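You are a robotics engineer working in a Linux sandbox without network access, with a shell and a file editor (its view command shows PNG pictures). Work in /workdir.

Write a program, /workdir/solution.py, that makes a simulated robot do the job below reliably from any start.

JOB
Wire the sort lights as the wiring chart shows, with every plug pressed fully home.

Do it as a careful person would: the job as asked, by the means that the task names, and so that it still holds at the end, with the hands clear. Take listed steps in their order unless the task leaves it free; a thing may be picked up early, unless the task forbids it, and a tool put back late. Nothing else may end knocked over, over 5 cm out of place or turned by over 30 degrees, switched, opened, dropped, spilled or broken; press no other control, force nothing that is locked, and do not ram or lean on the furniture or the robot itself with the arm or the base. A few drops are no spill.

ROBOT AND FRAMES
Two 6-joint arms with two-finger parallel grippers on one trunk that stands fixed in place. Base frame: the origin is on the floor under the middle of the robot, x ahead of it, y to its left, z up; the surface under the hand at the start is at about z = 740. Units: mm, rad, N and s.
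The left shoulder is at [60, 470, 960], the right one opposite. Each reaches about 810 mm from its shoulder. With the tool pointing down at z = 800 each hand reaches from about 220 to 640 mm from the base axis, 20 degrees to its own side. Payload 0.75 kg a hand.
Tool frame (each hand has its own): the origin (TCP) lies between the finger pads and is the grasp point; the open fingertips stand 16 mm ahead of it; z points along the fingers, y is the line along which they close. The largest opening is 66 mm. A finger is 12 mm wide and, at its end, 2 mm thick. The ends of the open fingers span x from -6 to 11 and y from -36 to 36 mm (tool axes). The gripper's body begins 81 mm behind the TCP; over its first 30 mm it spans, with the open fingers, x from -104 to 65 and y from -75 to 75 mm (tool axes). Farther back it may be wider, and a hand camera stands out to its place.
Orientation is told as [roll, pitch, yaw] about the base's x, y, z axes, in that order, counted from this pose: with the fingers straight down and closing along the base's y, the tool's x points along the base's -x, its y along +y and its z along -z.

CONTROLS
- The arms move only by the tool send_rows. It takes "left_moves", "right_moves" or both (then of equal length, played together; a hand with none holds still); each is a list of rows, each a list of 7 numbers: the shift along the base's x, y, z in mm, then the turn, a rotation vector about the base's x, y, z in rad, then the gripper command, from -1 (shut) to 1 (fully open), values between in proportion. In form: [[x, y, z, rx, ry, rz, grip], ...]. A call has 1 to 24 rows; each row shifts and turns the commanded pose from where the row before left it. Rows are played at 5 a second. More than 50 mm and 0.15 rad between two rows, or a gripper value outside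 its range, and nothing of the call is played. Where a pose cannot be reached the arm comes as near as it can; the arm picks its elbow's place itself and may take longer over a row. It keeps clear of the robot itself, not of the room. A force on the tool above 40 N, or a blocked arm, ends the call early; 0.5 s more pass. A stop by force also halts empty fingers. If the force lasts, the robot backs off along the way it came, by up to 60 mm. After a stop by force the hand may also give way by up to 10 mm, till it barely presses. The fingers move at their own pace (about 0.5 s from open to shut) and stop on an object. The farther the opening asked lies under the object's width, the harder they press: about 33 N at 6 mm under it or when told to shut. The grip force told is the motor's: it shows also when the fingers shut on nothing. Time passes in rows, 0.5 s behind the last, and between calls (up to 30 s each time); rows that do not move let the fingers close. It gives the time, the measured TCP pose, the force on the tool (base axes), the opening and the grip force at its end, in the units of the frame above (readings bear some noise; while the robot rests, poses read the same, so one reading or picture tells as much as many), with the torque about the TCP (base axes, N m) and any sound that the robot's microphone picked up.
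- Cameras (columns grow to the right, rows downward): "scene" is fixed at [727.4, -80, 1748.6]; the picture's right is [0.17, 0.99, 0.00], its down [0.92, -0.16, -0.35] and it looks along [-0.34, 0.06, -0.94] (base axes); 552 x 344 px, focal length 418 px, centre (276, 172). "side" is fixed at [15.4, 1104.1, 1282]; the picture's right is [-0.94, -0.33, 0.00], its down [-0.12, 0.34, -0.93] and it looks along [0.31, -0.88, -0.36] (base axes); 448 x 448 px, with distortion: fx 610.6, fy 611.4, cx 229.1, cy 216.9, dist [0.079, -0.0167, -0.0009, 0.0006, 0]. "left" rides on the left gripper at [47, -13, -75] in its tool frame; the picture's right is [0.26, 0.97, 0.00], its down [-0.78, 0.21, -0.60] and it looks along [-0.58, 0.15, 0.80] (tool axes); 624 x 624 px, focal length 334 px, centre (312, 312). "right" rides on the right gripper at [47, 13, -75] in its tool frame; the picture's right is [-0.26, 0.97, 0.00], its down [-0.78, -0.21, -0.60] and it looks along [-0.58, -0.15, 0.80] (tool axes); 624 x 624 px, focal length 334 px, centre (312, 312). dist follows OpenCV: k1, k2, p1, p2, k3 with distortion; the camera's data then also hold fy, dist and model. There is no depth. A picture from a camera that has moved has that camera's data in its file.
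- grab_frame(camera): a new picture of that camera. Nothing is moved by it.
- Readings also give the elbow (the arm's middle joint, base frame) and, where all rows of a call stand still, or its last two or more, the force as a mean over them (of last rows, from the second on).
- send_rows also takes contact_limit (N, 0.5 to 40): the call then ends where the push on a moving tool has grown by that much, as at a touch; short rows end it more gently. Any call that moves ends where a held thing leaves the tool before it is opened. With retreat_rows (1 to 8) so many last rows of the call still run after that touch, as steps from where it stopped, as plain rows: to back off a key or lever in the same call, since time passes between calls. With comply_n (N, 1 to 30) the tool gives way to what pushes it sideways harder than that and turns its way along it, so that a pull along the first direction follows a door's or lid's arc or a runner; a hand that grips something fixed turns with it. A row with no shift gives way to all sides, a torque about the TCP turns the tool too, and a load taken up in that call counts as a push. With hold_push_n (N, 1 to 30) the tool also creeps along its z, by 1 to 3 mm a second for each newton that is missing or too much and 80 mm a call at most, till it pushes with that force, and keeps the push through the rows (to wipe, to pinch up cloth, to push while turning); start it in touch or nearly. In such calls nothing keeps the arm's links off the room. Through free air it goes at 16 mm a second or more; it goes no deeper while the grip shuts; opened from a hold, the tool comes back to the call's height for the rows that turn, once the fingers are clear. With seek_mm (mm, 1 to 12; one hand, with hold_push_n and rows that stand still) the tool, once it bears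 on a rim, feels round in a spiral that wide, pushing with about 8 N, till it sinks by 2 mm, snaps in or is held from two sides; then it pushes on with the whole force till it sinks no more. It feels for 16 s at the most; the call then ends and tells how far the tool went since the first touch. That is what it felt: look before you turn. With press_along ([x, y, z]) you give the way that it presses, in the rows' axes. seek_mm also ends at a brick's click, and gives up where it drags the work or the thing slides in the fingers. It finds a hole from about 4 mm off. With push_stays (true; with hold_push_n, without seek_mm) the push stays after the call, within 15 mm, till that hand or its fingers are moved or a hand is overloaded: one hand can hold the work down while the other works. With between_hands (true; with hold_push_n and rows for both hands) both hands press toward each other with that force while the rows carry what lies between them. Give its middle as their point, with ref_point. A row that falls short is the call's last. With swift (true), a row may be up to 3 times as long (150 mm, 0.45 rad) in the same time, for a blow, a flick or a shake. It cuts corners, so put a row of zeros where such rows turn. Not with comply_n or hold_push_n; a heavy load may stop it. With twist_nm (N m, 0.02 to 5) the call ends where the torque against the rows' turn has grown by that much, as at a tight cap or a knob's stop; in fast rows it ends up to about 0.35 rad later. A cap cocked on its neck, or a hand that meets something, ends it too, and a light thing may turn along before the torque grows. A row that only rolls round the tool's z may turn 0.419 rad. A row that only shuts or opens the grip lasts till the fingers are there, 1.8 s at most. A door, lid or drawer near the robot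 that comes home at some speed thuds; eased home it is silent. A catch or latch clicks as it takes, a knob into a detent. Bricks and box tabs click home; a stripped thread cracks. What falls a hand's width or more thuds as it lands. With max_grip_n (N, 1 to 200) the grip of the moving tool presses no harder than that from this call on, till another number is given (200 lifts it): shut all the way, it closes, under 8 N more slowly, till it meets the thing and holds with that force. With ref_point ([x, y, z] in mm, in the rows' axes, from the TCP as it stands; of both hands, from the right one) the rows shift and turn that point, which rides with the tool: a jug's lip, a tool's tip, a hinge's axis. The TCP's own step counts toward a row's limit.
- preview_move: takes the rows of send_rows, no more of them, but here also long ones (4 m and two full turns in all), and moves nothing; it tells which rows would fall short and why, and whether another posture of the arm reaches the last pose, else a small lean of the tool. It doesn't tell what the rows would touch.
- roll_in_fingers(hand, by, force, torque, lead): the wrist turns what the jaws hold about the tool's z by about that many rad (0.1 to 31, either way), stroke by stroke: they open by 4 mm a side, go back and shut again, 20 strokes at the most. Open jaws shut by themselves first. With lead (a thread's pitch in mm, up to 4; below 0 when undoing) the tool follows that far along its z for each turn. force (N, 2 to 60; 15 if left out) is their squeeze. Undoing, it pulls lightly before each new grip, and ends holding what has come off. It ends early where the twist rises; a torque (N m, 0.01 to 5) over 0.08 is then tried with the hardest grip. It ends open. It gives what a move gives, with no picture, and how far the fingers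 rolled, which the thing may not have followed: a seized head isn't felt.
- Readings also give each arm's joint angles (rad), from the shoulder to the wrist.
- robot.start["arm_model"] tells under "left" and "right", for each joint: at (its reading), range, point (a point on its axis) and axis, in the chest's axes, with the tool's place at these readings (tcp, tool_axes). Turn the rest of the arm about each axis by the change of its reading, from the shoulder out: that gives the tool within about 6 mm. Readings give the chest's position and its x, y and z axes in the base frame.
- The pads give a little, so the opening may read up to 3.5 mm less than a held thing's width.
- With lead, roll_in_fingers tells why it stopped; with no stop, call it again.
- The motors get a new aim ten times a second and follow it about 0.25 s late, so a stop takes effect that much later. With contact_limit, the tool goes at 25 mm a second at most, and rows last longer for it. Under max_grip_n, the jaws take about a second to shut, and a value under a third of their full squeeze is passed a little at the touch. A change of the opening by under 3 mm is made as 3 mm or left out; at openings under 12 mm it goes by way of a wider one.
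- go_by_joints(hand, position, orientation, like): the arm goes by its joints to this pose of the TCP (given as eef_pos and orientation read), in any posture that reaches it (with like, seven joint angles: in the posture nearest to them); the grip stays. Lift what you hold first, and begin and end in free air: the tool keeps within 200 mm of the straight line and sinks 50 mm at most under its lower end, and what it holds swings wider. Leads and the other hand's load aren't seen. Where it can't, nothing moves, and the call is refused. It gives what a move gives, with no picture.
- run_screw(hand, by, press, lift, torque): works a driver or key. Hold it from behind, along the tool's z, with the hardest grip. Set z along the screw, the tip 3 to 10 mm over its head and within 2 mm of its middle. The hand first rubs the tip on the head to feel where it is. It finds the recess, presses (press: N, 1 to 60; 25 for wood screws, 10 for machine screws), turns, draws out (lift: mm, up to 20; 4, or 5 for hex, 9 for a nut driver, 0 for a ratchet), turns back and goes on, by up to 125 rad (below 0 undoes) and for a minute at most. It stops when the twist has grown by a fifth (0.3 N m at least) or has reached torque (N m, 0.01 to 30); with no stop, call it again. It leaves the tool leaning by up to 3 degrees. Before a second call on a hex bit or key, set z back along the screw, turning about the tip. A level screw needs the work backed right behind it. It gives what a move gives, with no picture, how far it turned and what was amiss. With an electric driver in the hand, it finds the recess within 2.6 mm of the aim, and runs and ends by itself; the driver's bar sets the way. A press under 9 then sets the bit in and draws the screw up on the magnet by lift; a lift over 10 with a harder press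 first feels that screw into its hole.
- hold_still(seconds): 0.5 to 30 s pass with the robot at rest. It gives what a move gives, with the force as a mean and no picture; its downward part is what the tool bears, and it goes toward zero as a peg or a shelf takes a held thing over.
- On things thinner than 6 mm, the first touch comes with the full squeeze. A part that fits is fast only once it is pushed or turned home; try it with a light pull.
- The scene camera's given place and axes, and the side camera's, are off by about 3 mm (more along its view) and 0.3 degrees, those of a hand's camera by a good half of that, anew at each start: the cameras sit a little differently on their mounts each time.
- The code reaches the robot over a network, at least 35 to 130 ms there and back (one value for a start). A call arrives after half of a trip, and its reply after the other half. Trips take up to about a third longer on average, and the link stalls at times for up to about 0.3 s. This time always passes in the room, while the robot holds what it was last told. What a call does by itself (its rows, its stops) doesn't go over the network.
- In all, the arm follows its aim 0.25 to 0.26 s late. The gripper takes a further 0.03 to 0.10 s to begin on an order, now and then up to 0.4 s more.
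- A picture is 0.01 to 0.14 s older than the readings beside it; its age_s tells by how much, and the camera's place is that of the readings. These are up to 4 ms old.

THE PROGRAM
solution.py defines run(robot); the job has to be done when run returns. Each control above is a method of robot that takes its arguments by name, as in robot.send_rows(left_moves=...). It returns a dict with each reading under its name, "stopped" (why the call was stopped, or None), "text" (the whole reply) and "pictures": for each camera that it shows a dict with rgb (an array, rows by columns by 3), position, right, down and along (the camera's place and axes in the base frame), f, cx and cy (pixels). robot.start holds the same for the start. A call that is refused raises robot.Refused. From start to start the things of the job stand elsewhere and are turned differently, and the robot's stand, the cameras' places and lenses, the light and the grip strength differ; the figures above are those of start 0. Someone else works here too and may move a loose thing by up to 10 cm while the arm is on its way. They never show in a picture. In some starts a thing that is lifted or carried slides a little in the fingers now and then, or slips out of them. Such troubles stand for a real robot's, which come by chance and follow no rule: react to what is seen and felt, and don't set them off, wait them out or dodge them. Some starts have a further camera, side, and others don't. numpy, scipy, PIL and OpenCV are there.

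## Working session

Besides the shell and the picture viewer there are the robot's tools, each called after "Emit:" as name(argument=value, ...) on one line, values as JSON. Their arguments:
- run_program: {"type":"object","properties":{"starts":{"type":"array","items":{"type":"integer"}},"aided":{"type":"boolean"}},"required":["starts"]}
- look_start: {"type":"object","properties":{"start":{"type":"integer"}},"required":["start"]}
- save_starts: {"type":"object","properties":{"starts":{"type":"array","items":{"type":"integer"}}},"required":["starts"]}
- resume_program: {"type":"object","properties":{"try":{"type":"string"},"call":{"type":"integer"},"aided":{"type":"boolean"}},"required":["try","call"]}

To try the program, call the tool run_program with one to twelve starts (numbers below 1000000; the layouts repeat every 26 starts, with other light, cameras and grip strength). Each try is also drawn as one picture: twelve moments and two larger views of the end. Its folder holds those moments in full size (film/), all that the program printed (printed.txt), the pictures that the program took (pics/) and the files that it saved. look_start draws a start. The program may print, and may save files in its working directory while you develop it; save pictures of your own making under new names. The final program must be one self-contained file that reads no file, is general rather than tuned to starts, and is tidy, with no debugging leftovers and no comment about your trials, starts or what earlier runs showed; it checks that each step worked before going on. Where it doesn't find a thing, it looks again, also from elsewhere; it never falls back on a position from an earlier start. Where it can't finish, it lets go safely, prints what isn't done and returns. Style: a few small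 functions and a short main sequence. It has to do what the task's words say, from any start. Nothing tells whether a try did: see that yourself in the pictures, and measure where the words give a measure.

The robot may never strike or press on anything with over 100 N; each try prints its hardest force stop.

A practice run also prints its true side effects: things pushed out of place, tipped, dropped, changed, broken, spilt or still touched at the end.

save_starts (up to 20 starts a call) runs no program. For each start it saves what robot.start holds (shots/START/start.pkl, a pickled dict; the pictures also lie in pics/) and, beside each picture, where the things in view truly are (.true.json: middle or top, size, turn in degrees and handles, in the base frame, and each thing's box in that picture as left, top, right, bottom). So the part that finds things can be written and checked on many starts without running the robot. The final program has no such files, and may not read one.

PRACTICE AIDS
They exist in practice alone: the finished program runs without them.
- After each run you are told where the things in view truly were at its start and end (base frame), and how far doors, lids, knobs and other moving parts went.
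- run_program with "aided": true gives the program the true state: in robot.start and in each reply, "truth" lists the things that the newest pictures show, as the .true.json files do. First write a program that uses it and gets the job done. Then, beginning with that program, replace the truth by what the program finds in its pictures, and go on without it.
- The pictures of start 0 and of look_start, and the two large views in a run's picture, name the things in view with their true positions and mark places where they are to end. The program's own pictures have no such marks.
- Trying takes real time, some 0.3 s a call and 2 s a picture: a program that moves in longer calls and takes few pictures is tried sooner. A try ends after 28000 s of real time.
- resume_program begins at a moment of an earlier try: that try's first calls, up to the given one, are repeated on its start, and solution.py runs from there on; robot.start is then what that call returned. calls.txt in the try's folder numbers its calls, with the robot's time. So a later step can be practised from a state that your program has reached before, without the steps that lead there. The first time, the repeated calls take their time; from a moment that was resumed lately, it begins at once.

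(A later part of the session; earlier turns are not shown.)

Emit:
run_program(starts=[229,235,236,237,238,239,240,242,243,244,245,246])

```text
start 229: the program ran to its end; ended at 1071 s after 866 calls; force stops 0; side effects: none; picture: runs/057_start229/film.png
truly, at the start (base frame, mm): power lead middle [325.0, 317.0, 743.0]; power plug middle [417.0, 367.0, 746.0], turned -76.0 degrees; power plug middle [430.0, 317.0, 746.0], turned -76.0 degrees; scanner lead middle [337.0, 122.0, 743.0]; scanner plug middle [430.0, 171.0, 746.0], turned -77.0 degrees; scanner plug middle [442.0, 120.0, 746.0], turned -77.0 degrees; link lead middle [367.0, 495.0, 743.0]; link plug middle [474.0, 504.0, 747.0], turned -99.0 degrees; link plug middle [466.0, 453.0, 747.0], turned -99.0 degrees; link lead middle [340.0, 236.0, 743.0]; link plug middle [440.0, 277.0, 747.0], turned -81.0 degrees; link plug middle [448.0, 225.0, 747.0], turned -81.0 degrees; link lead middle [257.0, 18.0, 743.0]; link plug middle [347.0, 76.0, 747.0], turned -71.0 degrees; link plug middle [364.0, 27.0, 747.0], turned -71.0 degrees; link lead middle [339.0, -76.0, 743.0]
truly, at the end (base frame, mm): power lead middle [552.0, 402.0, 824.0]; power plug middle [554.0, 520.0, 797.0], turned 178.0 degrees; power plug middle [554.0, 342.0, 797.0], turned 89.0 degrees; scanner lead middle [581.0, 363.0, 869.0]; scanner plug middle [555.0, 292.0, 797.0], turned 88.0 degrees; scanner plug middle [555.0, 430.0, 797.0], turned -90.0 degrees; link lead middle [599.0, 220.0, 877.0]; link plug middle [555.0, 172.0, 794.0], turned 90.0 degrees; link plug middle [555.0, 242.0, 794.0], turned 89.0 degrees; link lead middle [537.0, 55.0, 806.0]; link plug middle [555.0, 128.0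, 794.0], turned 89.0 degrees; link plug middle [555.0, 74.0, 794.0], turned 89.0 degrees; link lead middle [524.0, 2.0, 861.0]; link plug middle [555.0, 30.0, 794.0], turned -90.0 degrees; link plug middle [555.0, -24.0, 794.0], turned 90.0 degrees; link lead middle [540.0, -75.0, 796.0]
C OUT - D IN: this hand cannot bring the plug to its socket as it holds it
C OUT - D IN: the plug sits badly in the fingers
CONTROLLER OUT - A IN: the fingers do not come down beside the plug
All leads are wired and their plugs are home.

start 235: the program ran to its end; ended at 1042 s after 859 calls; force stops 0; side effects: none; picture: runs/057_start235/film.png
truly, at the start (base frame, mm): power lead middle [326.0, 208.0, 743.0]; power plug middle [429.0, 230.0, 746.0], turned -92.0 degrees; power plug middle [428.0, 178.0, 746.0], turned -92.0 degrees; scanner lead middle [266.0, -38.0, 743.0]; scanner plug middle [341.0, 36.0, 747.0], turned -59.0 degrees; scanner plug middle [367.0, -9.0, 746.0], turned -60.0 degrees; link lead middle [303.0, 370.0, 743.0]; link plug middle [404.0, 333.0, 747.0], turned -124.0 degrees; link plug middle [375.0, 290.0, 747.0], turned -124.0 degrees; link lead middle [310.0, 43.0, 743.0]; link plug middle [407.0, 91.0, 747.0], turned -77.0 degrees; link plug middle [418.0, 40.0, 747.0], turned -77.0 degrees; link lead middle [246.0, -187.0, 743.0]; link plug middle [321.0, -110.0, 747.0], turned -58.0 degrees; link plug middle [349.0, -154.0, 747.0], turned -58.0 degrees; link lead middle [321.0, -250.0, 743.0]
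truly, at the end (base frame, mm): power lead middle [498.0, 255.0, 816.0]; power plug middle [506.0, 370.0, 796.0], turned -179.0 degrees; power plug middle [505.0, 192.0, 796.0], turned 89.0 degrees; scanner lead middle [506.0, 164.0, 828.0]; scanner plug middle [505.0, 142.0, 797.0], turned 90.0 degrees; scanner plug middle [505.0, 279.0, 797.0], turned -91.0 degrees; link lead middle [554.0, 66.0, 873.0]; link plug middle [505.0, 22.0, 794.0], turned 91.0 degrees; link plug middle [505.0, 92.0, 794.0], turned 91.0 degrees; link lead middle [489.0, -31.0, 797.0]; link plug middle [505.0, -76.0, 794.0], turned -90.0 degrees; link plug middle [505.0, -22.0, 794.0], turned 90.0 degrees; link lead middle [507.0, -171.0, 823.0]; link plug middle [505.0, -174.0, 794.0], turned -90.0 degrees; link plug middle [505.0, -120.0, 794.0], turned 91.0 degrees; link lead middle [512.0, -243.0, 884.0]
A OUT - B IN: this hand cannot bring the plug to its socket as it holds it
All leads are wired and their plugs are home.

start 236: the program ran to its end; ended at 1027 s after 870 calls; force stops 0; side effects: none; picture: runs/057_start236/film.png
truly, at the start (base frame, mm): power lead middle [346.0, 219.0, 743.0]; power plug middle [440.0, 267.0, 746.0], turned -77.0 degrees; power plug middle [452.0, 216.0, 746.0], turned -77.0 degrees; scanner lead middle [342.0, 43.0, 743.0]; scanner plug middle [439.0, 84.0, 746.0], turned -81.0 degrees; scanner plug middle [446.0, 33.0, 746.0], turned -81.0 degrees; link lead middle [271.0, 313.0, 743.0]; link plug middle [378.0, 328.0, 747.0], turned -96.0 degrees; link plug middle [372.0, 276.0, 747.0], turned -96.0 degrees; link lead middle [373.0, 140.0, 743.0]; link plug middle [474.0, 176.0, 747.0], turned -84.0 degrees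; link plug middle [479.0, 124.0, 747.0], turned -84.0 degrees; link lead middle [359.0, -106.0, 743.0]; link plug middle [452.0, -51.0, 747.0], turned -73.0 degrees; link plug middle [467.0, -101.0, 747.0], turned -73.0 degrees; link lead middle [353.0, -242.0, 743.0]
truly, at the end (base frame, mm): power lead middle [549.0, 314.0, 812.0]; power plug middle [555.0, 242.0, 796.0], turned 90.0 degrees; power plug middle [555.0, 420.0, 796.0], turned 0.0 degrees; scanner lead middle [544.0, 225.0, 811.0]; scanner plug middle [555.0, 329.0, 797.0], turned 89.0 degrees; scanner plug middle [555.0, 192.0, 797.0], turned 90.0 degrees; link lead middle [537.0, 85.0, 794.0]; link plug middle [555.0, 73.0, 794.0], turned 90.0 degrees; link plug middle [555.0, 142.0, 794.0], turned -90.0 degrees; link lead middle [597.0, -16.0, 878.0]; link plug middle [555.0, -26.0, 794.0], turned 90.0 degrees; link plug middle [555.0, 28.0, 794.0], turned 90.0 degrees; link lead middle [553.0, -41.0, 826.0]; link plug middle [555.0, -124.0, 794.0], turned -91.0 degrees; link plug middle [555.0, -70.0, 794.0], turned 90.0 degrees; link lead middle [538.0, -151.0, 805.0]
C OUT - D IN: this hand cannot bring the plug to its socket as it holds it
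CONTROLLER OUT - A IN: this hand cannot bring the plug to its socket as it holds it
All leads are wired and their plugs are home.

start 237: the program ran to its end; ended at 995 s after 876 calls; force stops 0; side effects: none; picture: runs/057_start237/film.png
truly, at the start (base frame, mm): power lead middle [291.0, 275.0, 744.0]; power plug middle [388.0, 320.0, 746.0], turned -79.0 degrees; power plug middle [395.0, 268.0, 747.0], turned -77.0 degrees; scanner lead middle [321.0, 68.0, 743.0]; scanner plug middle [424.0, 49.0, 746.0], turned -115.0 degrees; scanner plug middle [402.0, 1.0, 746.0], turned -115.0 degrees; link lead middle [296.0, 407.0, 743.0]; link plug middle [397.0, 444.0, 747.0], turned -84.0 degrees; link plug middle [403.0, 392.0, 747.0], turned -84.0 degrees; link lead middle [327.0, 226.0, 743.0]; link plug middle [427.0, 186.0, 747.0], turned -125.0 degrees; link plug middle [396.0, 144.0, 747.0], turned -125.0 degrees; link lead middle [266.0, -60.0, 743.0]; link plug middle [372.0, -77.0, 747.0], turned -113.0 degrees; link plug middle [351.0, -125.0, 747.0], turned -113.0 degrees; link lead middle [272.0, -185.0, 743.0]
truly, at the end (base frame, mm): power lead middle [507.0, 301.0, 834.0]; power plug middle [505.0, 420.0, 796.0], turned 180.0 degrees; power plug middle [505.0, 242.0, 796.0], turned 92.0 degrees; scanner lead middle [530.0, 251.0, 816.0]; scanner plug middle [505.0, 330.0, 797.0], turned 89.0 degrees; scanner plug middle [505.0, 192.0, 797.0], turned 89.0 degrees; link lead middle [487.0, 65.0, 804.0]; link plug middle [505.0, 142.0, 794.0], turned 90.0 degrees; link plug middle [505.0, 72.0, 794.0], turned 90.0 degrees; link lead middle [498.0, -51.0, 819.0]; link plug middle [505.0, -26.0, 794.0], turned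 89.0 degrees; link plug middle [505.0, 28.0, 794.0], turned 90.0 degrees; link lead middle [507.0, -46.0, 816.0]; link plug middle [505.0, -70.0, 794.0], turned 90.0 degrees; link plug middle [505.0, -124.0, 794.0], turned 90.0 degrees; link lead middle [548.0, -209.0, 879.0]
SCANNER DATA - CONTROLLER DATA: this hand cannot bring the plug to its socket as it holds it
pressing in CONTROLLER DC: stopped in row 2 (left hand): the held thing left the tool; the commanded pose is now the measured one
All leads are wired and their plugs are home.

start 238: the program ran to its end; ended at 1060 s after 851 calls; force stops 1, the hardest at 40 N; side effects: none; picture: runs/057_start238/film.png
truly, at the start (base frame, mm): power lead middle [356.0, 330.0, 743.0]; power plug middle [461.0, 340.0, 746.0], turned -99.0 degrees; power plug middle [453.0, 289.0, 746.0], turned -99.0 degrees; scanner lead middle [327.0, 59.0, 743.0]; scanner plug middle [403.0, 132.0, 746.0], turned -60.0 degrees; scanner plug middle [429.0, 87.0, 746.0], turned -60.0 degrees; link lead middle [326.0, 438.0, 743.0]; link plug middle [433.0, 449.0, 747.0], turned -98.0 degrees; link plug middle [425.0, 398.0, 747.0], turned -98.0 degrees; link lead middle [376.0, 168.0, 743.0]; link plug middle [470.0, 218.0, 747.0], turned -73.0 degrees; link plug middle [485.0, 168.0, 747.0], turned -73.0 degrees; link lead middle [328.0, -38.0, 744.0]; link plug middle [427.0, 4.0, 747.0], turned -81.0 degrees; link plug middle [435.0, -47.0, 747.0], turned -81.0 degrees; link lead middle [264.0, -78.0, 743.0]
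truly, at the end (base frame, mm): power lead middle [551.0, 353.0, 820.0]; power plug middle [554.0, 470.0, 797.0], turned 178.0 degrees; power plug middle [554.0, 292.0, 797.0], turned 90.0 degrees; scanner lead middle [582.0, 309.0, 870.0]; scanner plug middle [555.0, 242.0, 797.0], turned 89.0 degrees; scanner plug middle [555.0, 379.0, 797.0], turned -90.0 degrees; link lead middle [603.0, 167.0, 874.0]; link plug middle [555.0, 122.0, 794.0], turned 90.0 degrees; link plug middle [555.0, 192.0, 794.0], turned 91.0 degrees; link lead middle [544.0, 26.0, 819.0]; link plug middle [555.0, 78.0, 794.0], turned 89.0 degrees; link plug middle [555.0, 24.0, 794.0], turned 90.0 degrees; link lead middle [543.0, -14.0, 800.0]; link plug middle [554.0, -21.0, 794.0], turned -90.0 degrees; link plug middle [555.0, -74.0, 794.0], turned 90.0 degrees; link lead middle [569.0, -109.0, 821.0]
B OUT - C IN: this hand cannot bring the plug to its socket as it holds it
pressing in B OUT: the fingers have slid off the plug
All leads are wired and their plugs are home.

start 239: the program ran to its end; ended at 1035 s after 914 calls; force stops 0; side effects: none; picture: runs/057_start239/film.png
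truly, at the start (base frame, mm): power lead middle [334.0, 372.0, 743.0]; power plug middle [439.0, 372.0, 746.0], turned -104.0 degrees; power plug middle [426.0, 322.0, 746.0], turned -104.0 degrees; scanner lead middle [369.0, 152.0, 743.0]; scanner plug middle [474.0, 138.0, 746.0], turned -112.0 degrees; scanner plug middle [454.0, 90.0, 746.0], turned -112.0 degrees; link lead middle [374.0, 552.0, 743.0]; link plug middle [482.0, 558.0, 747.0], turned -101.0 degrees; link plug middle [472.0, 507.0, 747.0], turned -101.0 degrees; link lead middle [357.0, 249.0, 743.0]; link plug middle [464.0, 261.0, 747.0], turned -97.0 degrees; link plug middle [457.0, 209.0, 747.0], turned -97.0 degrees; link lead middle [333.0, 31.0, 743.0]; link plug middle [440.0, 46.0, 747.0], turned -96.0 degrees; link plug middle [434.0, -6.0, 747.0], turned -96.0 degrees; link lead middle [294.0, -115.0, 743.0]
truly, at the end (base frame, mm): power lead middle [553.0, 394.0, 815.0]; power plug middle [555.0, 520.0, 796.0], turned 178.0 degrees; power plug middle [555.0, 342.0, 796.0], turned 78.0 degrees; scanner lead middle [605.0, 369.0, 864.0]; scanner plug middle [555.0, 292.0, 797.0], turned 90.0 degrees; scanner plug middle [555.0, 430.0, 797.0], turned 89.0 degrees; link lead middle [610.0, 202.0, 827.0]; link plug middle [555.0, 172.0, 794.0], turned 90.0 degrees; link plug middle [555.0, 242.0, 794.0], turned -90.0 degrees; link lead middle [604.0, 112.0, 861.0]; link plug middle [555.0, 128.0, 794.0], turned 90.0 degrees; link plug middle [555.0, 74.0, 794.0], turned 90.0 degrees; link lead middle [527.0, 26.0, 866.0]; link plug middle [555.0, 30.0, 794.0], turned -90.0 degrees; link plug middle [555.0, -25.0, 794.0], turned 90.0 degrees; link lead middle [531.0, -60.0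, 798.0]
C OUT - D IN: this hand cannot bring the plug to its socket as it holds it
All leads are wired and their plugs are home.

start 240: the program ran to its end; ended at 925 s after 801 calls; force stops 1, the hardest at 46 N; side effects: none; picture: runs/057_start240/film.png
truly, at the start (base frame, mm): power lead middle [307.0, 336.0, 743.0]; power plug middle [410.0, 358.0, 746.0], turned -92.0 degrees; power plug middle [409.0, 306.0, 746.0], turned -92.0 degrees; scanner lead middle [249.0, 160.0, 743.0]; scanner plug middle [351.0, 135.0, 746.0], turned -118.0 degrees; scanner plug middle [327.0, 89.0, 746.0], turned -118.0 degrees; link lead middle [310.0, 415.0, 743.0]; link plug middle [395.0, 482.0, 747.0], turned -65.0 degrees; link plug middle [416.0, 435.0, 747.0], turned -65.0 degrees; link lead middle [265.0, 220.0, 745.0]; link plug middle [367.0, 257.0, 747.0], turned -83.0 degrees; link plug middle [371.0, 204.0, 747.0], turned -83.0 degrees; link lead middle [279.0, -15.0, 743.0]; link plug middle [380.0, 23.0, 747.0], turned -84.0 degrees; link plug middle [386.0, -29.0, 747.0], turned -84.0 degrees; link lead middle [306.0, -175.0, 743.0]
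truly, at the end (base frame, mm): power lead middle [499.0, 358.0, 814.0]; power plug middle [505.0, 470.0, 796.0], turned 177.0 degrees; power plug middle [505.0, 292.0, 796.0], turned 89.0 degrees; scanner lead middle [509.0, 308.0, 873.0]; scanner plug middle [505.0, 242.0, 797.0], turned 88.0 degrees; scanner plug middle [505.0, 380.0, 797.0], turned -91.0 degrees; link lead middle [487.0, 132.0, 795.0]; link plug middle [505.0, 122.0, 794.0], turned 90.0 degrees; link plug middle [505.0, 192.0, 794.0], turned -90.0 degrees; link lead middle [519.0, 66.0, 814.0]; link plug middle [505.0, 78.0, 794.0], turned 91.0 degrees; link plug middle [505.0, 24.0, 794.0], turned 90.0 degrees; link lead middle [524.0, 1.0, 828.0]; link plug middle [505.0, -74.0, 794.0], turned -89.0 degrees; link plug middle [505.0, -20.0, 794.0], turned 90.0 degrees; link lead middle [518.0, -91.0, 841.0]
pressing in SCANNER DATA: stopped in row 2 (left hand): the force on the tool passed its limit at 46 N (the readings are from after the stop); the commanded pose is now the measured one
All leads are wired and their plugs are home.

start 242: the program ran to its end; ended at 1068 s after 880 calls; force stops 0; side effects: none; picture: runs/057_start242/film.png
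truly, at the start (base frame, mm): power lead middle [347.0, 355.0, 744.0]; power plug middle [442.0, 318.0, 746.0], turned -126.0 degrees; power plug middle [420.0, 276.0, 746.0], turned -126.0 degrees; scanner lead middle [333.0, 97.0, 743.0]; scanner plug middle [436.0, 119.0, 746.0], turned -92.0 degrees; scanner plug middle [434.0, 67.0, 746.0], turned -92.0 degrees; link lead middle [366.0, 425.0, 745.0]; link plug middle [467.0, 462.0, 747.0], turned -83.0 degrees; link plug middle [473.0, 411.0, 747.0], turned -83.0 degrees; link lead middle [346.0, 178.0, 743.0]; link plug middle [446.0, 218.0, 747.0], turned -82.0 degrees; link plug middle [453.0, 166.0, 747.0], turned -82.0 degrees; link lead middle [343.0, -7.0, 743.0]; link plug middle [448.0, 17.0, 747.0], turned -91.0 degrees; link plug middle [447.0, -35.0, 747.0], turned -91.0 degrees; link lead middle [300.0, -93.0, 743.0]
truly, at the end (base frame, mm): power lead middle [559.0, 359.0, 827.0]; power plug middle [555.0, 292.0, 796.0], turned -90.0 degrees; power plug middle [555.0, 470.0, 796.0], turned 90.0 degrees; scanner lead middle [582.0, 311.0, 867.0]; scanner plug middle [555.0, 242.0, 797.0], turned 89.0 degrees; scanner plug middle [556.0, 380.0, 797.0], turned -90.0 degrees; link lead middle [536.0, 114.0, 803.0]; link plug middle [555.0, 192.0, 794.0], turned 90.0 degrees; link plug middle [555.0, 122.0, 794.0], turned 90.0 degrees; link lead middle [534.0, 14.0, 799.0]; link plug middle [555.0, 24.0, 794.0], turned 90.0 degrees; link plug middle [555.0, 78.0, 794.0], turned -90.0 degrees; link lead middle [570.0, -4.0, 826.0]; link plug middle [555.0, -74.0, 794.0], turned -90.0 degrees; link plug middle [555.0, -20.0, 794.0], turned 90.0 degrees; link lead middle [539.0, -127.0, 797.0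]
C OUT - D IN: this hand cannot bring the plug to its socket as it holds it
All leads are wired and their plugs are home.

start 243: the program ran to its end; ended at 1193 s after 987 calls; force stops 0; side effects: none; picture: runs/057_start243/film.png
truly, at the start (base frame, mm): power lead middle [353.0, 331.0, 743.0]; power plug middle [453.0, 366.0, 746.0], turned -85.0 degrees; power plug middle [458.0, 314.0, 746.0], turned -85.0 degrees; scanner lead middle [364.0, 146.0, 745.0]; scanner plug middle [469.0, 93.0, 746.0], turned -125.0 degrees; scanner plug middle [409.0, 63.0, 746.0], turned -127.0 degrees; link lead middle [320.0, 499.0, 743.0]; link plug middle [423.0, 469.0, 747.0], turned -120.0 degrees; link plug middle [397.0, 424.0, 747.0], turned -120.0 degrees; link lead middle [345.0, 176.0, 744.0]; link plug middle [434.0, 231.0, 747.0], turned -73.0 degrees; link plug middle [455.0, 183.0, 747.0], turned -75.0 degrees; link lead middle [291.0, -9.0, 743.0]; link plug middle [398.0, -14.0, 747.0], turned -107.0 degrees; link plug middle [383.0, -64.0, 747.0], turned -107.0 degrees; link lead middle [328.0, -95.0, 743.0]
truly, at the end (base frame, mm): power lead middle [554.0, 352.0, 823.0]; power plug middle [555.0, 470.0, 796.0], turned 178.0 degrees; power plug middle [556.0, 292.0, 797.0], turned 90.0 degrees; scanner lead middle [535.0, 315.0, 801.0]; scanner plug middle [555.0, 380.0, 797.0], turned 89.0 degrees; scanner plug middle [555.0, 242.0, 797.0], turned 89.0 degrees; link lead middle [544.0, 176.0, 887.0]; link plug middle [555.0, 192.0, 794.0], turned -90.0 degrees; link plug middle [555.0, 122.0, 794.0], turned 91.0 degrees; link lead middle [545.0, 18.0, 815.0]; link plug middle [555.0, 78.0, 794.0], turned 90.0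 degrees; link plug middle [555.0, 25.0, 794.0], turned 90.0 degrees; link lead middle [535.0, -106.0, 801.0]; link plug middle [555.0, -118.0, 794.0], turned 91.0 degrees; link plug middle [555.0, -172.0, 794.0], turned 91.0 degrees; link lead middle [542.0, -5.0, 800.0]
B OUT - C IN: this hand cannot bring the plug to its socket as it holds it
C OUT - D IN: stopped in row 18 (right hand): the held thing left the tool; the commanded pose is now the measured one
C OUT - D IN: the plug lies among the cords of other leads
All leads are wired and their plugs are home.

start 244: the program ran to its end; ended at 1162 s after 1020 calls; force stops 3, the hardest at 49 N; side effects: none; picture: runs/057_start244/film.png
truly, at the start (base frame, mm): power lead middle [273.0, 395.0, 743.0]; power plug middle [377.0, 407.0, 746.0], turned -98.0 degrees; power plug middle [370.0, 355.0, 746.0], turned -98.0 degrees; scanner lead middle [286.0, 112.0, 743.0]; scanner plug middle [388.0, 135.0, 746.0], turned -92.0 degrees; scanner plug middle [387.0, 83.0, 746.0], turned -92.0 degrees; link lead middle [288.0, 488.0, 743.0]; link plug middle [381.0, 542.0, 747.0], turned -74.0 degrees; link plug middle [395.0, 492.0, 747.0], turned -74.0 degrees; link lead middle [275.0, 272.0, 743.0]; link plug middle [382.0, 263.0, 747.0], turned -109.0 degrees; link plug middle [366.0, 213.0, 747.0], turned -109.0 degrees; link lead middle [278.0, -4.0, 743.0]; link plug middle [381.0, 28.0, 747.0], turned -86.0 degrees; link plug middle [384.0, -24.0, 747.0], turned -86.0 degrees; link lead middle [315.0, -141.0, 743.0]
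truly, at the end (base frame, mm): power lead middle [512.0, 396.0, 817.0]; power plug middle [505.0, 520.0, 796.0], turned 177.0 degrees; power plug middle [505.0, 342.0, 796.0], turned 92.0 degrees; scanner lead middle [520.0, 358.0, 881.0]; scanner plug middle [505.0, 293.0, 797.0], turned 89.0 degrees; scanner plug middle [505.0, 430.0, 797.0], turned -91.0 degrees; link lead middle [507.0, 154.0, 823.0]; link plug middle [505.0, 242.0, 794.0], turned 89.0 degrees; link plug middle [505.0, 173.0, 794.0], turned 90.0 degrees; link lead middle [560.0, 106.0, 829.0]; link plug middle [505.0, 74.0, 794.0], turned 90.0 degrees; link plug middle [505.0, 128.0, 794.0], turned -90.0 degrees; link lead middle [559.0, 12.0, 851.0]; link plug middle [505.0, 30.0, 794.0], turned 91.0 degrees; link plug middle [505.0, -24.0, 794.0], turned 90.0 degrees; link lead middle [487.0, -53.0, 804.0]
C OUT - D IN: this hand cannot bring the plug to its socket as it holds it
D OUT - BUZZER IN: the arm has not arrived
pressing in CONTROLLER DC: stopped in row 2 (left hand): the force on the tool passed its limit at 47 N (the readings are from after the stop); the commanded pose is now the measured one
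pressing in CONTROLLER DC: stopped in row 2 (left hand): the force on the tool passed its limit at 46 N (the readings are from after the stop); the commanded pose is now the measured one
pressing in CONTROLLER DC: stopped in row 2 (left hand): the force on the tool passed its limit at 49 N (the readings are from after the stop); the commanded pose is now the measured one
All leads are wired and their plugs are home.

start 245: the program ran to its end; ended at 1016 s after 867 calls; force stops 1, the hardest at 68 N; side effects: none; picture: runs/057_start245/film.png
truly, at the start (base frame, mm): power lead middle [270.0, 388.0, 743.0]; power plug middle [372.0, 415.0, 746.0], turned -90.0 degrees; power plug middle [372.0, 363.0, 746.0], turned -90.0 degrees; scanner lead middle [299.0, 142.0, 745.0]; scanner plug middle [405.0, 136.0, 746.0], turned -107.0 degrees; scanner plug middle [388.0, 86.0, 746.0], turned -106.0 degrees; link lead middle [263.0, 481.0, 743.0]; link plug middle [368.0, 504.0, 747.0], turned -91.0 degrees; link plug middle [367.0, 452.0, 747.0], turned -91.0 degrees; link lead middle [293.0, 191.0, 743.0]; link plug middle [374.0, 261.0, 747.0], turned -63.0 degrees; link plug middle [398.0, 215.0, 747.0], turned -63.0 degrees; link lead middle [265.0, 57.0, 743.0]; link plug middle [370.0, 36.0, 747.0], turned -115.0 degrees; link plug middle [348.0, -11.0, 747.0], turned -115.0 degrees; link lead middle [286.0, -71.0, 743.0]
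truly, at the end (base frame, mm): power lead middle [535.0, 430.0, 851.0]; power plug middle [505.0, 520.0, 796.0], turned 90.0 degrees; power plug middle [505.0, 342.0, 796.0], turned 90.0 degrees; scanner lead middle [487.0, 341.0, 803.0]; scanner plug middle [505.0, 292.0, 797.0], turned 90.0 degrees; scanner plug middle [505.0, 430.0, 797.0], turned -91.0 degrees; link lead middle [553.0, 217.0, 874.0]; link plug middle [505.0, 172.0, 794.0], turned 90.0 degrees; link plug middle [505.0, 241.0, 794.0], turned 90.0 degrees; link lead middle [486.0, 57.0, 803.0]; link plug middle [504.0, 128.0, 794.0], turned 90.0 degrees; link plug middle [505.0, 74.0, 794.0], turned 89.0 degrees; link lead middle [481.0, -22.0, 877.0]; link plug middle [505.0, 30.0, 794.0], turned 89.0 degrees; link plug middle [505.0, -24.0, 794.0], turned -90.0 degrees; link lead middle [499.0, -97.0, 806.0]
C OUT - D IN: this hand cannot bring the plug to its socket as it holds it
pressing in CONTROLLER DATA: stopped in row 1 (left hand): the force on the tool passed its limit at 68 N (the readings are from after the stop); the commanded pose is now the measured one
SCANNER DATA - CONTROLLER DATA: this hand cannot bring the plug to its socket as it holds it
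SCANNER DATA - CONTROLLER DATA: this hand cannot bring the plug to its socket as it holds it
SCANNER DATA - CONTROLLER DATA: this hand cannot bring the plug to its socket as it holds it
All leads are wired and their plugs are home.

start 246: the program ran to its end; ended at 1092 s after 947 calls; force stops 1, the hardest at 43 N; side effects: none; picture: runs/057_start246/film.png
truly, at the start (base frame, mm): power lead middle [332.0, 242.0, 743.0]; power plug middle [429.0, 283.0, 746.0], turned -82.0 degrees; power plug middle [436.0, 231.0, 746.0], turned -82.0 degrees; scanner lead middle [312.0, 8.0, 745.0]; scanner plug middle [410.0, 45.0, 746.0], turned -83.0 degrees; scanner plug middle [416.0, -7.0, 746.0], turned -84.0 degrees; link lead middle [322.0, 373.0, 743.0]; link plug middle [427.0, 396.0, 747.0], turned -92.0 degrees; link plug middle [425.0, 344.0, 747.0], turned -92.0 degrees; link lead middle [333.0, 117.0, 743.0]; link plug middle [416.0, 185.0, 747.0], turned -65.0 degrees; link plug middle [438.0, 138.0, 747.0], turned -65.0 degrees; link lead middle [320.0, -58.0, 744.0]; link plug middle [426.0, -61.0, 747.0], turned -107.0 degrees; link plug middle [414.0, -112.0, 747.0], turned -105.0 degrees; link lead middle [280.0, -201.0, 743.0]
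truly, at the end (base frame, mm): power lead middle [550.0, 312.0, 811.0]; power plug middle [555.0, 242.0, 797.0], turned 91.0 degrees; power plug middle [555.0, 420.0, 796.0], turned 1.0 degrees; scanner lead middle [572.0, 263.0, 870.0]; scanner plug middle [555.0, 192.0, 797.0], turned 89.0 degrees; scanner plug middle [555.0, 330.0, 797.0], turned -91.0 degrees; link lead middle [531.0, 71.0, 808.0]; link plug middle [555.0, 142.0, 794.0], turned 90.0 degrees; link plug middle [555.0, 72.0, 794.0], turned 90.0 degrees; link lead middle [554.0, -54.0, 831.0]; link plug middle [555.0, 28.0, 794.0], turned 90.0 degrees; link plug middle [555.0, -26.0, 794.0], turned -90.0 degrees; link lead middle [576.0, -49.0, 826.0]; link plug middle [555.0, -124.0, 794.0], turned -89.0 degrees; link plug middle [555.0, -70.0, 794.0], turned 90.0 degrees; link lead middle [545.0, -138.0, 841.0]
C OUT - D IN: this hand cannot bring the plug to its socket as it holds it
C OUT - D IN: this hand cannot bring the plug to its socket as it holds it
pressing in D OUT: stopped in row 2 (right hand): the force on the tool passed its limit at 43 N (the readings are from after the stop); the commanded pose is now the measured one
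CONTROLLER OUT - A IN: this hand cannot bring the plug to its socket as it holds it
CONTROLLER OUT - A IN: this hand cannot bring the plug to its socket as it holds it
All leads are wired and their plugs are home.
```

```bash
cd /workdir; for r in 245 244 240 246; do echo "== $r"; grep -B9 -A3 "TROUBLE in press" runs/057_start$r/log.txt | cut -c1-170; done; echo == 238; grep -B12 -A8 "TROUBLE in press" runs/057_start238/log.txt | cut -c1-170
```

```text
== 245
KEEP 68 stand
standing CONTROLLER DATA 0.63 0.99 [0.35 -0.65 -0.84] [-0.04 0.34 0.41]
CHECK 611 back 720.80
jump left [471.4 291.6 848.9] [0.65 0.37 2.31 -2.27 0.66 2.76] [0.002 -0.006 0.002 -0.002 -0.003 -0.005] 722.00
follow left 4 [492.8 291.4 835.9] [0.61 0.44 2.24 -2.32 0.65 2.78] [-0.003 -0.004 0.002 -0.013 -0.003 0.009] 723.30
  settle [-0.0 -0.6 5.3]
  settle [0.80 0.41 0.17]
  settle [0.35 0.91 -0.47]
  settle [-0.20 0.73 -1.00]
TROUBLE in press stopped in row 1 (left hand): the force on the tool passed its limit at 68 N (the readings are from after the stop); the commanded pose is now the measur
  row 42 83 0.80 [-0.15 0.32 -0.27] [0.027 0.138 0.096]
socket CONTROLLER DATA [0.35 -0.56 0.55] [0.026 0.126 0.093]
KEEP 69 stand
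== 244
  settle [-0.7 -0.5 5.6]
  settle [1.51 -0.95 0.72]
  settle [0.87 -0.60 -0.10]
  settle [1.03 0.75 0.01]
  settle [-0.41 1.35 -0.99]
  settle [-0.60 0.05 -1.09]
  back 7 [-0.35 -0.80 -1.65] [-4.1, 2.3, 9.1] 8.20 True
  back 13 [-0.28 -1.06 -2.15] [-4.3, 2.2, 15.9] 8.40 True
  back 18 [-0.20 -0.99 -2.38] [-3.6, 3.3, 23.5] 8.20 True
TROUBLE in press stopped in row 2 (left hand): the force on the tool passed its limit at 47 N (the readings are from after the stop); the commanded pose is now the measur
  row 35 77 2.82 [-0.47 0.83 0.08] [0.056 0.119 0.253]
socket CONTROLLER DC [0.63 -1.46 0.20] [0.052 0.111 0.241]
KEEP 85 stand
--
  back 22 [-2.36 -1.49 -4.33] [0.0, 0.6, 27.4] 8.40 False
  back 24 [-1.95 -1.50 -4.63] [-0.4, 2.3, 29.0] 8.20 False
  back 26 [-1.2 -1.5 -5.0] [1.6, -0.3, 32.0] 8.20 False
  back 28 [-0.9 -1.6 -5.2] [-3.5, 2.1, 36.7] 8.20 False
  rock [0.0 6.0 0.0] [-0.9 -1.4 -5.2] [-2.9, -4.1, 35.6] 8.20 False
  rock [-0.0 -6.0 -0.0] [-0.72 -2.08 -4.92] [-3.3, 6.8, 35.3] 8.20 False
  rock [6.0 0.0 0.0] [-0.62 -1.58 -4.92] [-12.0, 4.8, 34.9] 8.20 False
  rock [-6.0 -0.0 -0.0] [-0.81 -1.95 -5.00] [3.3, 2.6, 36.3] 8.20 False
  rock [0.0 10.0 0.0] [-0.96 -1.37 -5.00] [-0.2, -7.2, 35.5] 8.20 False
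TROUBLE in press stopped in row 2 (left hand): the force on the tool passed its limit at 46 N (the readings are from after the stop); the commanded pose is now the measur
  row 45 79 1.71 [-0.63 0.39 0.17] [0.110 0.135 0.125]
socket CONTROLLER DC [0.84 -0.85 0.13] [0.106 0.129 0.120]
KEEP 106 stand
--
  back 24 [-0.76 0.15 -3.37] [-4.0, 2.8, 31.5] 8.00 False
  back 26 [-0.75 0.14 -3.46] [-3.1, 1.5, 33.8] 8.00 False
  rock [0.0 6.0 0.0] [-0.70 0.41 -3.67] [-6.5, -5.7, 34.0] 8.00 False
  rock [-0.0 -6.0 -0.0] [-0.51 -0.30 -3.64] [-7.7, 7.9, 34.8] 8.00 False
  rock [6.0 0.0 0.0] [-0.10 -0.00 -3.63] [-11.7, 2.3, 32.0] 8.00 False
  rock [-6.0 -0.0 -0.0] [-0.53 -0.19 -3.91] [-0.4, 1.5, 35.5] 8.00 False
  rock [0.0 10.0 0.0] [-0.82 0.55 -3.80] [-4.0, -6.9, 31.2] 8.00 False
  rock [-0.0 -10.0 -0.0] [-0.63 -0.39 -3.40] [-7.8, 12.5, 34.3] 8.00 False
  rock [10.0 0.0 0.0] [-0.32 0.03 -3.30] [-8.8, 0.7, 29.6] 8.00 False
TROUBLE in press stopped in row 2 (left hand): the force on the tool passed its limit at 49 N (the readings are from after the stop); the commanded pose is now the measur
  row 43 79 0.97 [-0.19 0.35 0.11] [0.126 0.102 0.114]
socket CONTROLLER DC [0.37 -0.80 0.11] [0.121 0.097 0.109]
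KEEP 108 stand
== 240
  settle [-0.3 -0.7 5.7]
  settle [-0.15 -0.05 -0.80]
  back 7 [2.49 -0.35 1.55] [-5.0, 2.6, 12.3] 12.00 False
  back 13 [2.79 -0.28 1.22] [-4.6, 2.9, 18.4] 12.00 False
  back 18 [2.15 -0.78 0.09] [-2.6, 1.6, 23.4] 12.00 False
  back 22 [1.88 -0.72 -0.43] [-4.1, 2.4, 29.3] 11.80 False
  back 24 [2.23 -0.77 -0.94] [-3.7, 3.5, 33.3] 11.80 False
HEARD heard: snap
  back 26 [2.37 -0.48 -1.56] [-8.5, 2.7, 34.4] 11.80 True
TROUBLE in press stopped in row 2 (left hand): the force on the tool passed its limit at 46 N (the readings are from after the stop); the commanded pose is now the measur
  row 48 84 2.74 [-0.43 0.67 -0.16] [0.119 0.068 0.293]
socket SCANNER DATA [0.53 -1.41 0.28] [0.101 0.071 0.261]
KEEP 71 stand
== 246
  back 22 [-0.52 -1.27 -3.22] [0.7, -1.8, 26.2] 8.30 False
  back 24 [-0.56 -1.30 -3.22] [1.6, -0.9, 26.9] 8.30 False
  back 26 [-0.49 -1.61 -3.52] [4.5, 0.8, 28.1] 8.30 False
  back 28 [-0.31 -1.91 -3.91] [2.4, -1.6, 33.3] 8.30 False
  rock [0.0 6.0 0.0] [-0.43 -1.33 -4.12] [2.7, -5.6, 30.4] 8.30 False
  rock [-0.0 -6.0 -0.0] [-0.26 -2.40 -4.73] [6.7, 5.9, 28.6] 8.70 False
  rock [6.0 0.0 0.0] [-0.2 -2.3 -5.0] [-2.8, -1.3, 30.4] 8.50 False
  rock [-6.0 -0.0 -0.0] [-0.3 -2.5 -5.1] [7.1, 0.2, 36.0] 8.30 False
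HEARD heard: snap
TROUBLE in press stopped in row 2 (right hand): the force on the tool passed its limit at 43 N (the readings are from after the stop); the commanded pose is now the measu
  row 46 81 1.10 [-0.42 -0.29 0.50] [-0.141 -0.029 -0.006]
socket D OUT [0.32 0.49 -0.58] [-0.131 -0.028 -0.005]
KEEP 37 stand
== 238
follow right 4 [556.5 -27.8 837.8] [0.53 1.04 0.89 1.02 0.96 -1.58] [-0.003 0.010 -0.008 -0.010 0.008 0.002] 184.40
  settle [-0.07 -1.80 -0.33]
  settle [0.87 1.29 0.18]
  settle [-1.85 1.75 0.04]
  settle [-1.42 -0.17 -1.06]
  settle [-1.70 -0.61 -2.39]
  settle [0.37 -0.62 -3.88]
  back 7 [1.03 -0.03 -2.38] [1.1, 0.7, 10.9] 12.80 False
HEARD heard: snap
  back 13 [0.4 -1.7 -6.6] [9.0, 4.7, 18.0] 12.80 True
  back 18 [0.5 -2.2 -8.5] [10.3, 7.7, 19.6] 12.80 True
  back 22 [0.5 -2.6 -10.7] [6.9, 7.5, 25.7] 13.00 True
TROUBLE in press the fingers have slid off the plug
  row 156 279 2.02 [0.62 0.44 1.05] [-0.009 0.155 -0.050]
socket B OUT [-0.38 -0.17 -0.73] [-0.011 0.073 -0.048]
KEEP 18 stand
standing B OUT 0.43 1.00 [0.014 -0.038 -0.278] [-0.65 0.97 -0.18]
SEATED B OUT 199.60
CHECK 146 step 199.60
jump right [316.6 -76.2 898.1] [1.04 0.44 1.50 -0.11 1.16 -2.06] [0.000 -0.003 -0.001 -0.003 0.002 0.004] 202.30
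  row 0 0 0.00 [0.000 0.000 0.000] [0.000 0.000 0.000]
```

```bash
cd /workdir && ls dev | head -50; wc -l dev/w_*.py; ls runs 2>/dev/null | tail -5; cat dev/resume.txt 2>/dev/null
```

```text
__pycache__
a.png
b.png
ba.pkl
base.py
build.py
c.png
c0.py
cal.pkl
cal0.py
cal1.py
dev_err.py
devlog.py
e1.py
e2.py
e3.py
ed.py
exp.py
k.py
kin.py
m0.png
m1.png
m2.png
mont.py
near2.npy
ortho.py
p.py
plot.py
pm.py
reg.pkl
replay.py
resume.txt
rowfit0.py
s.sh
st2.py
st3.py
st4.py
st5.py
st6.py
st7.py
st8.py
t_c.py
t_cal.py
t_chart.py
t_col.py
t_cr.py
t_dep.py
t_df.py
t_fill.py
t_flip.py
  321 dev/w_arm.py
  196 dev/w_cell.py
  242 dev/w_eye.py
  875 dev/w_job.py
  252 dev/w_plug.py
 1886 total
057_start242
057_start243
057_start244
057_start245
057_start246
054_start228 713
```

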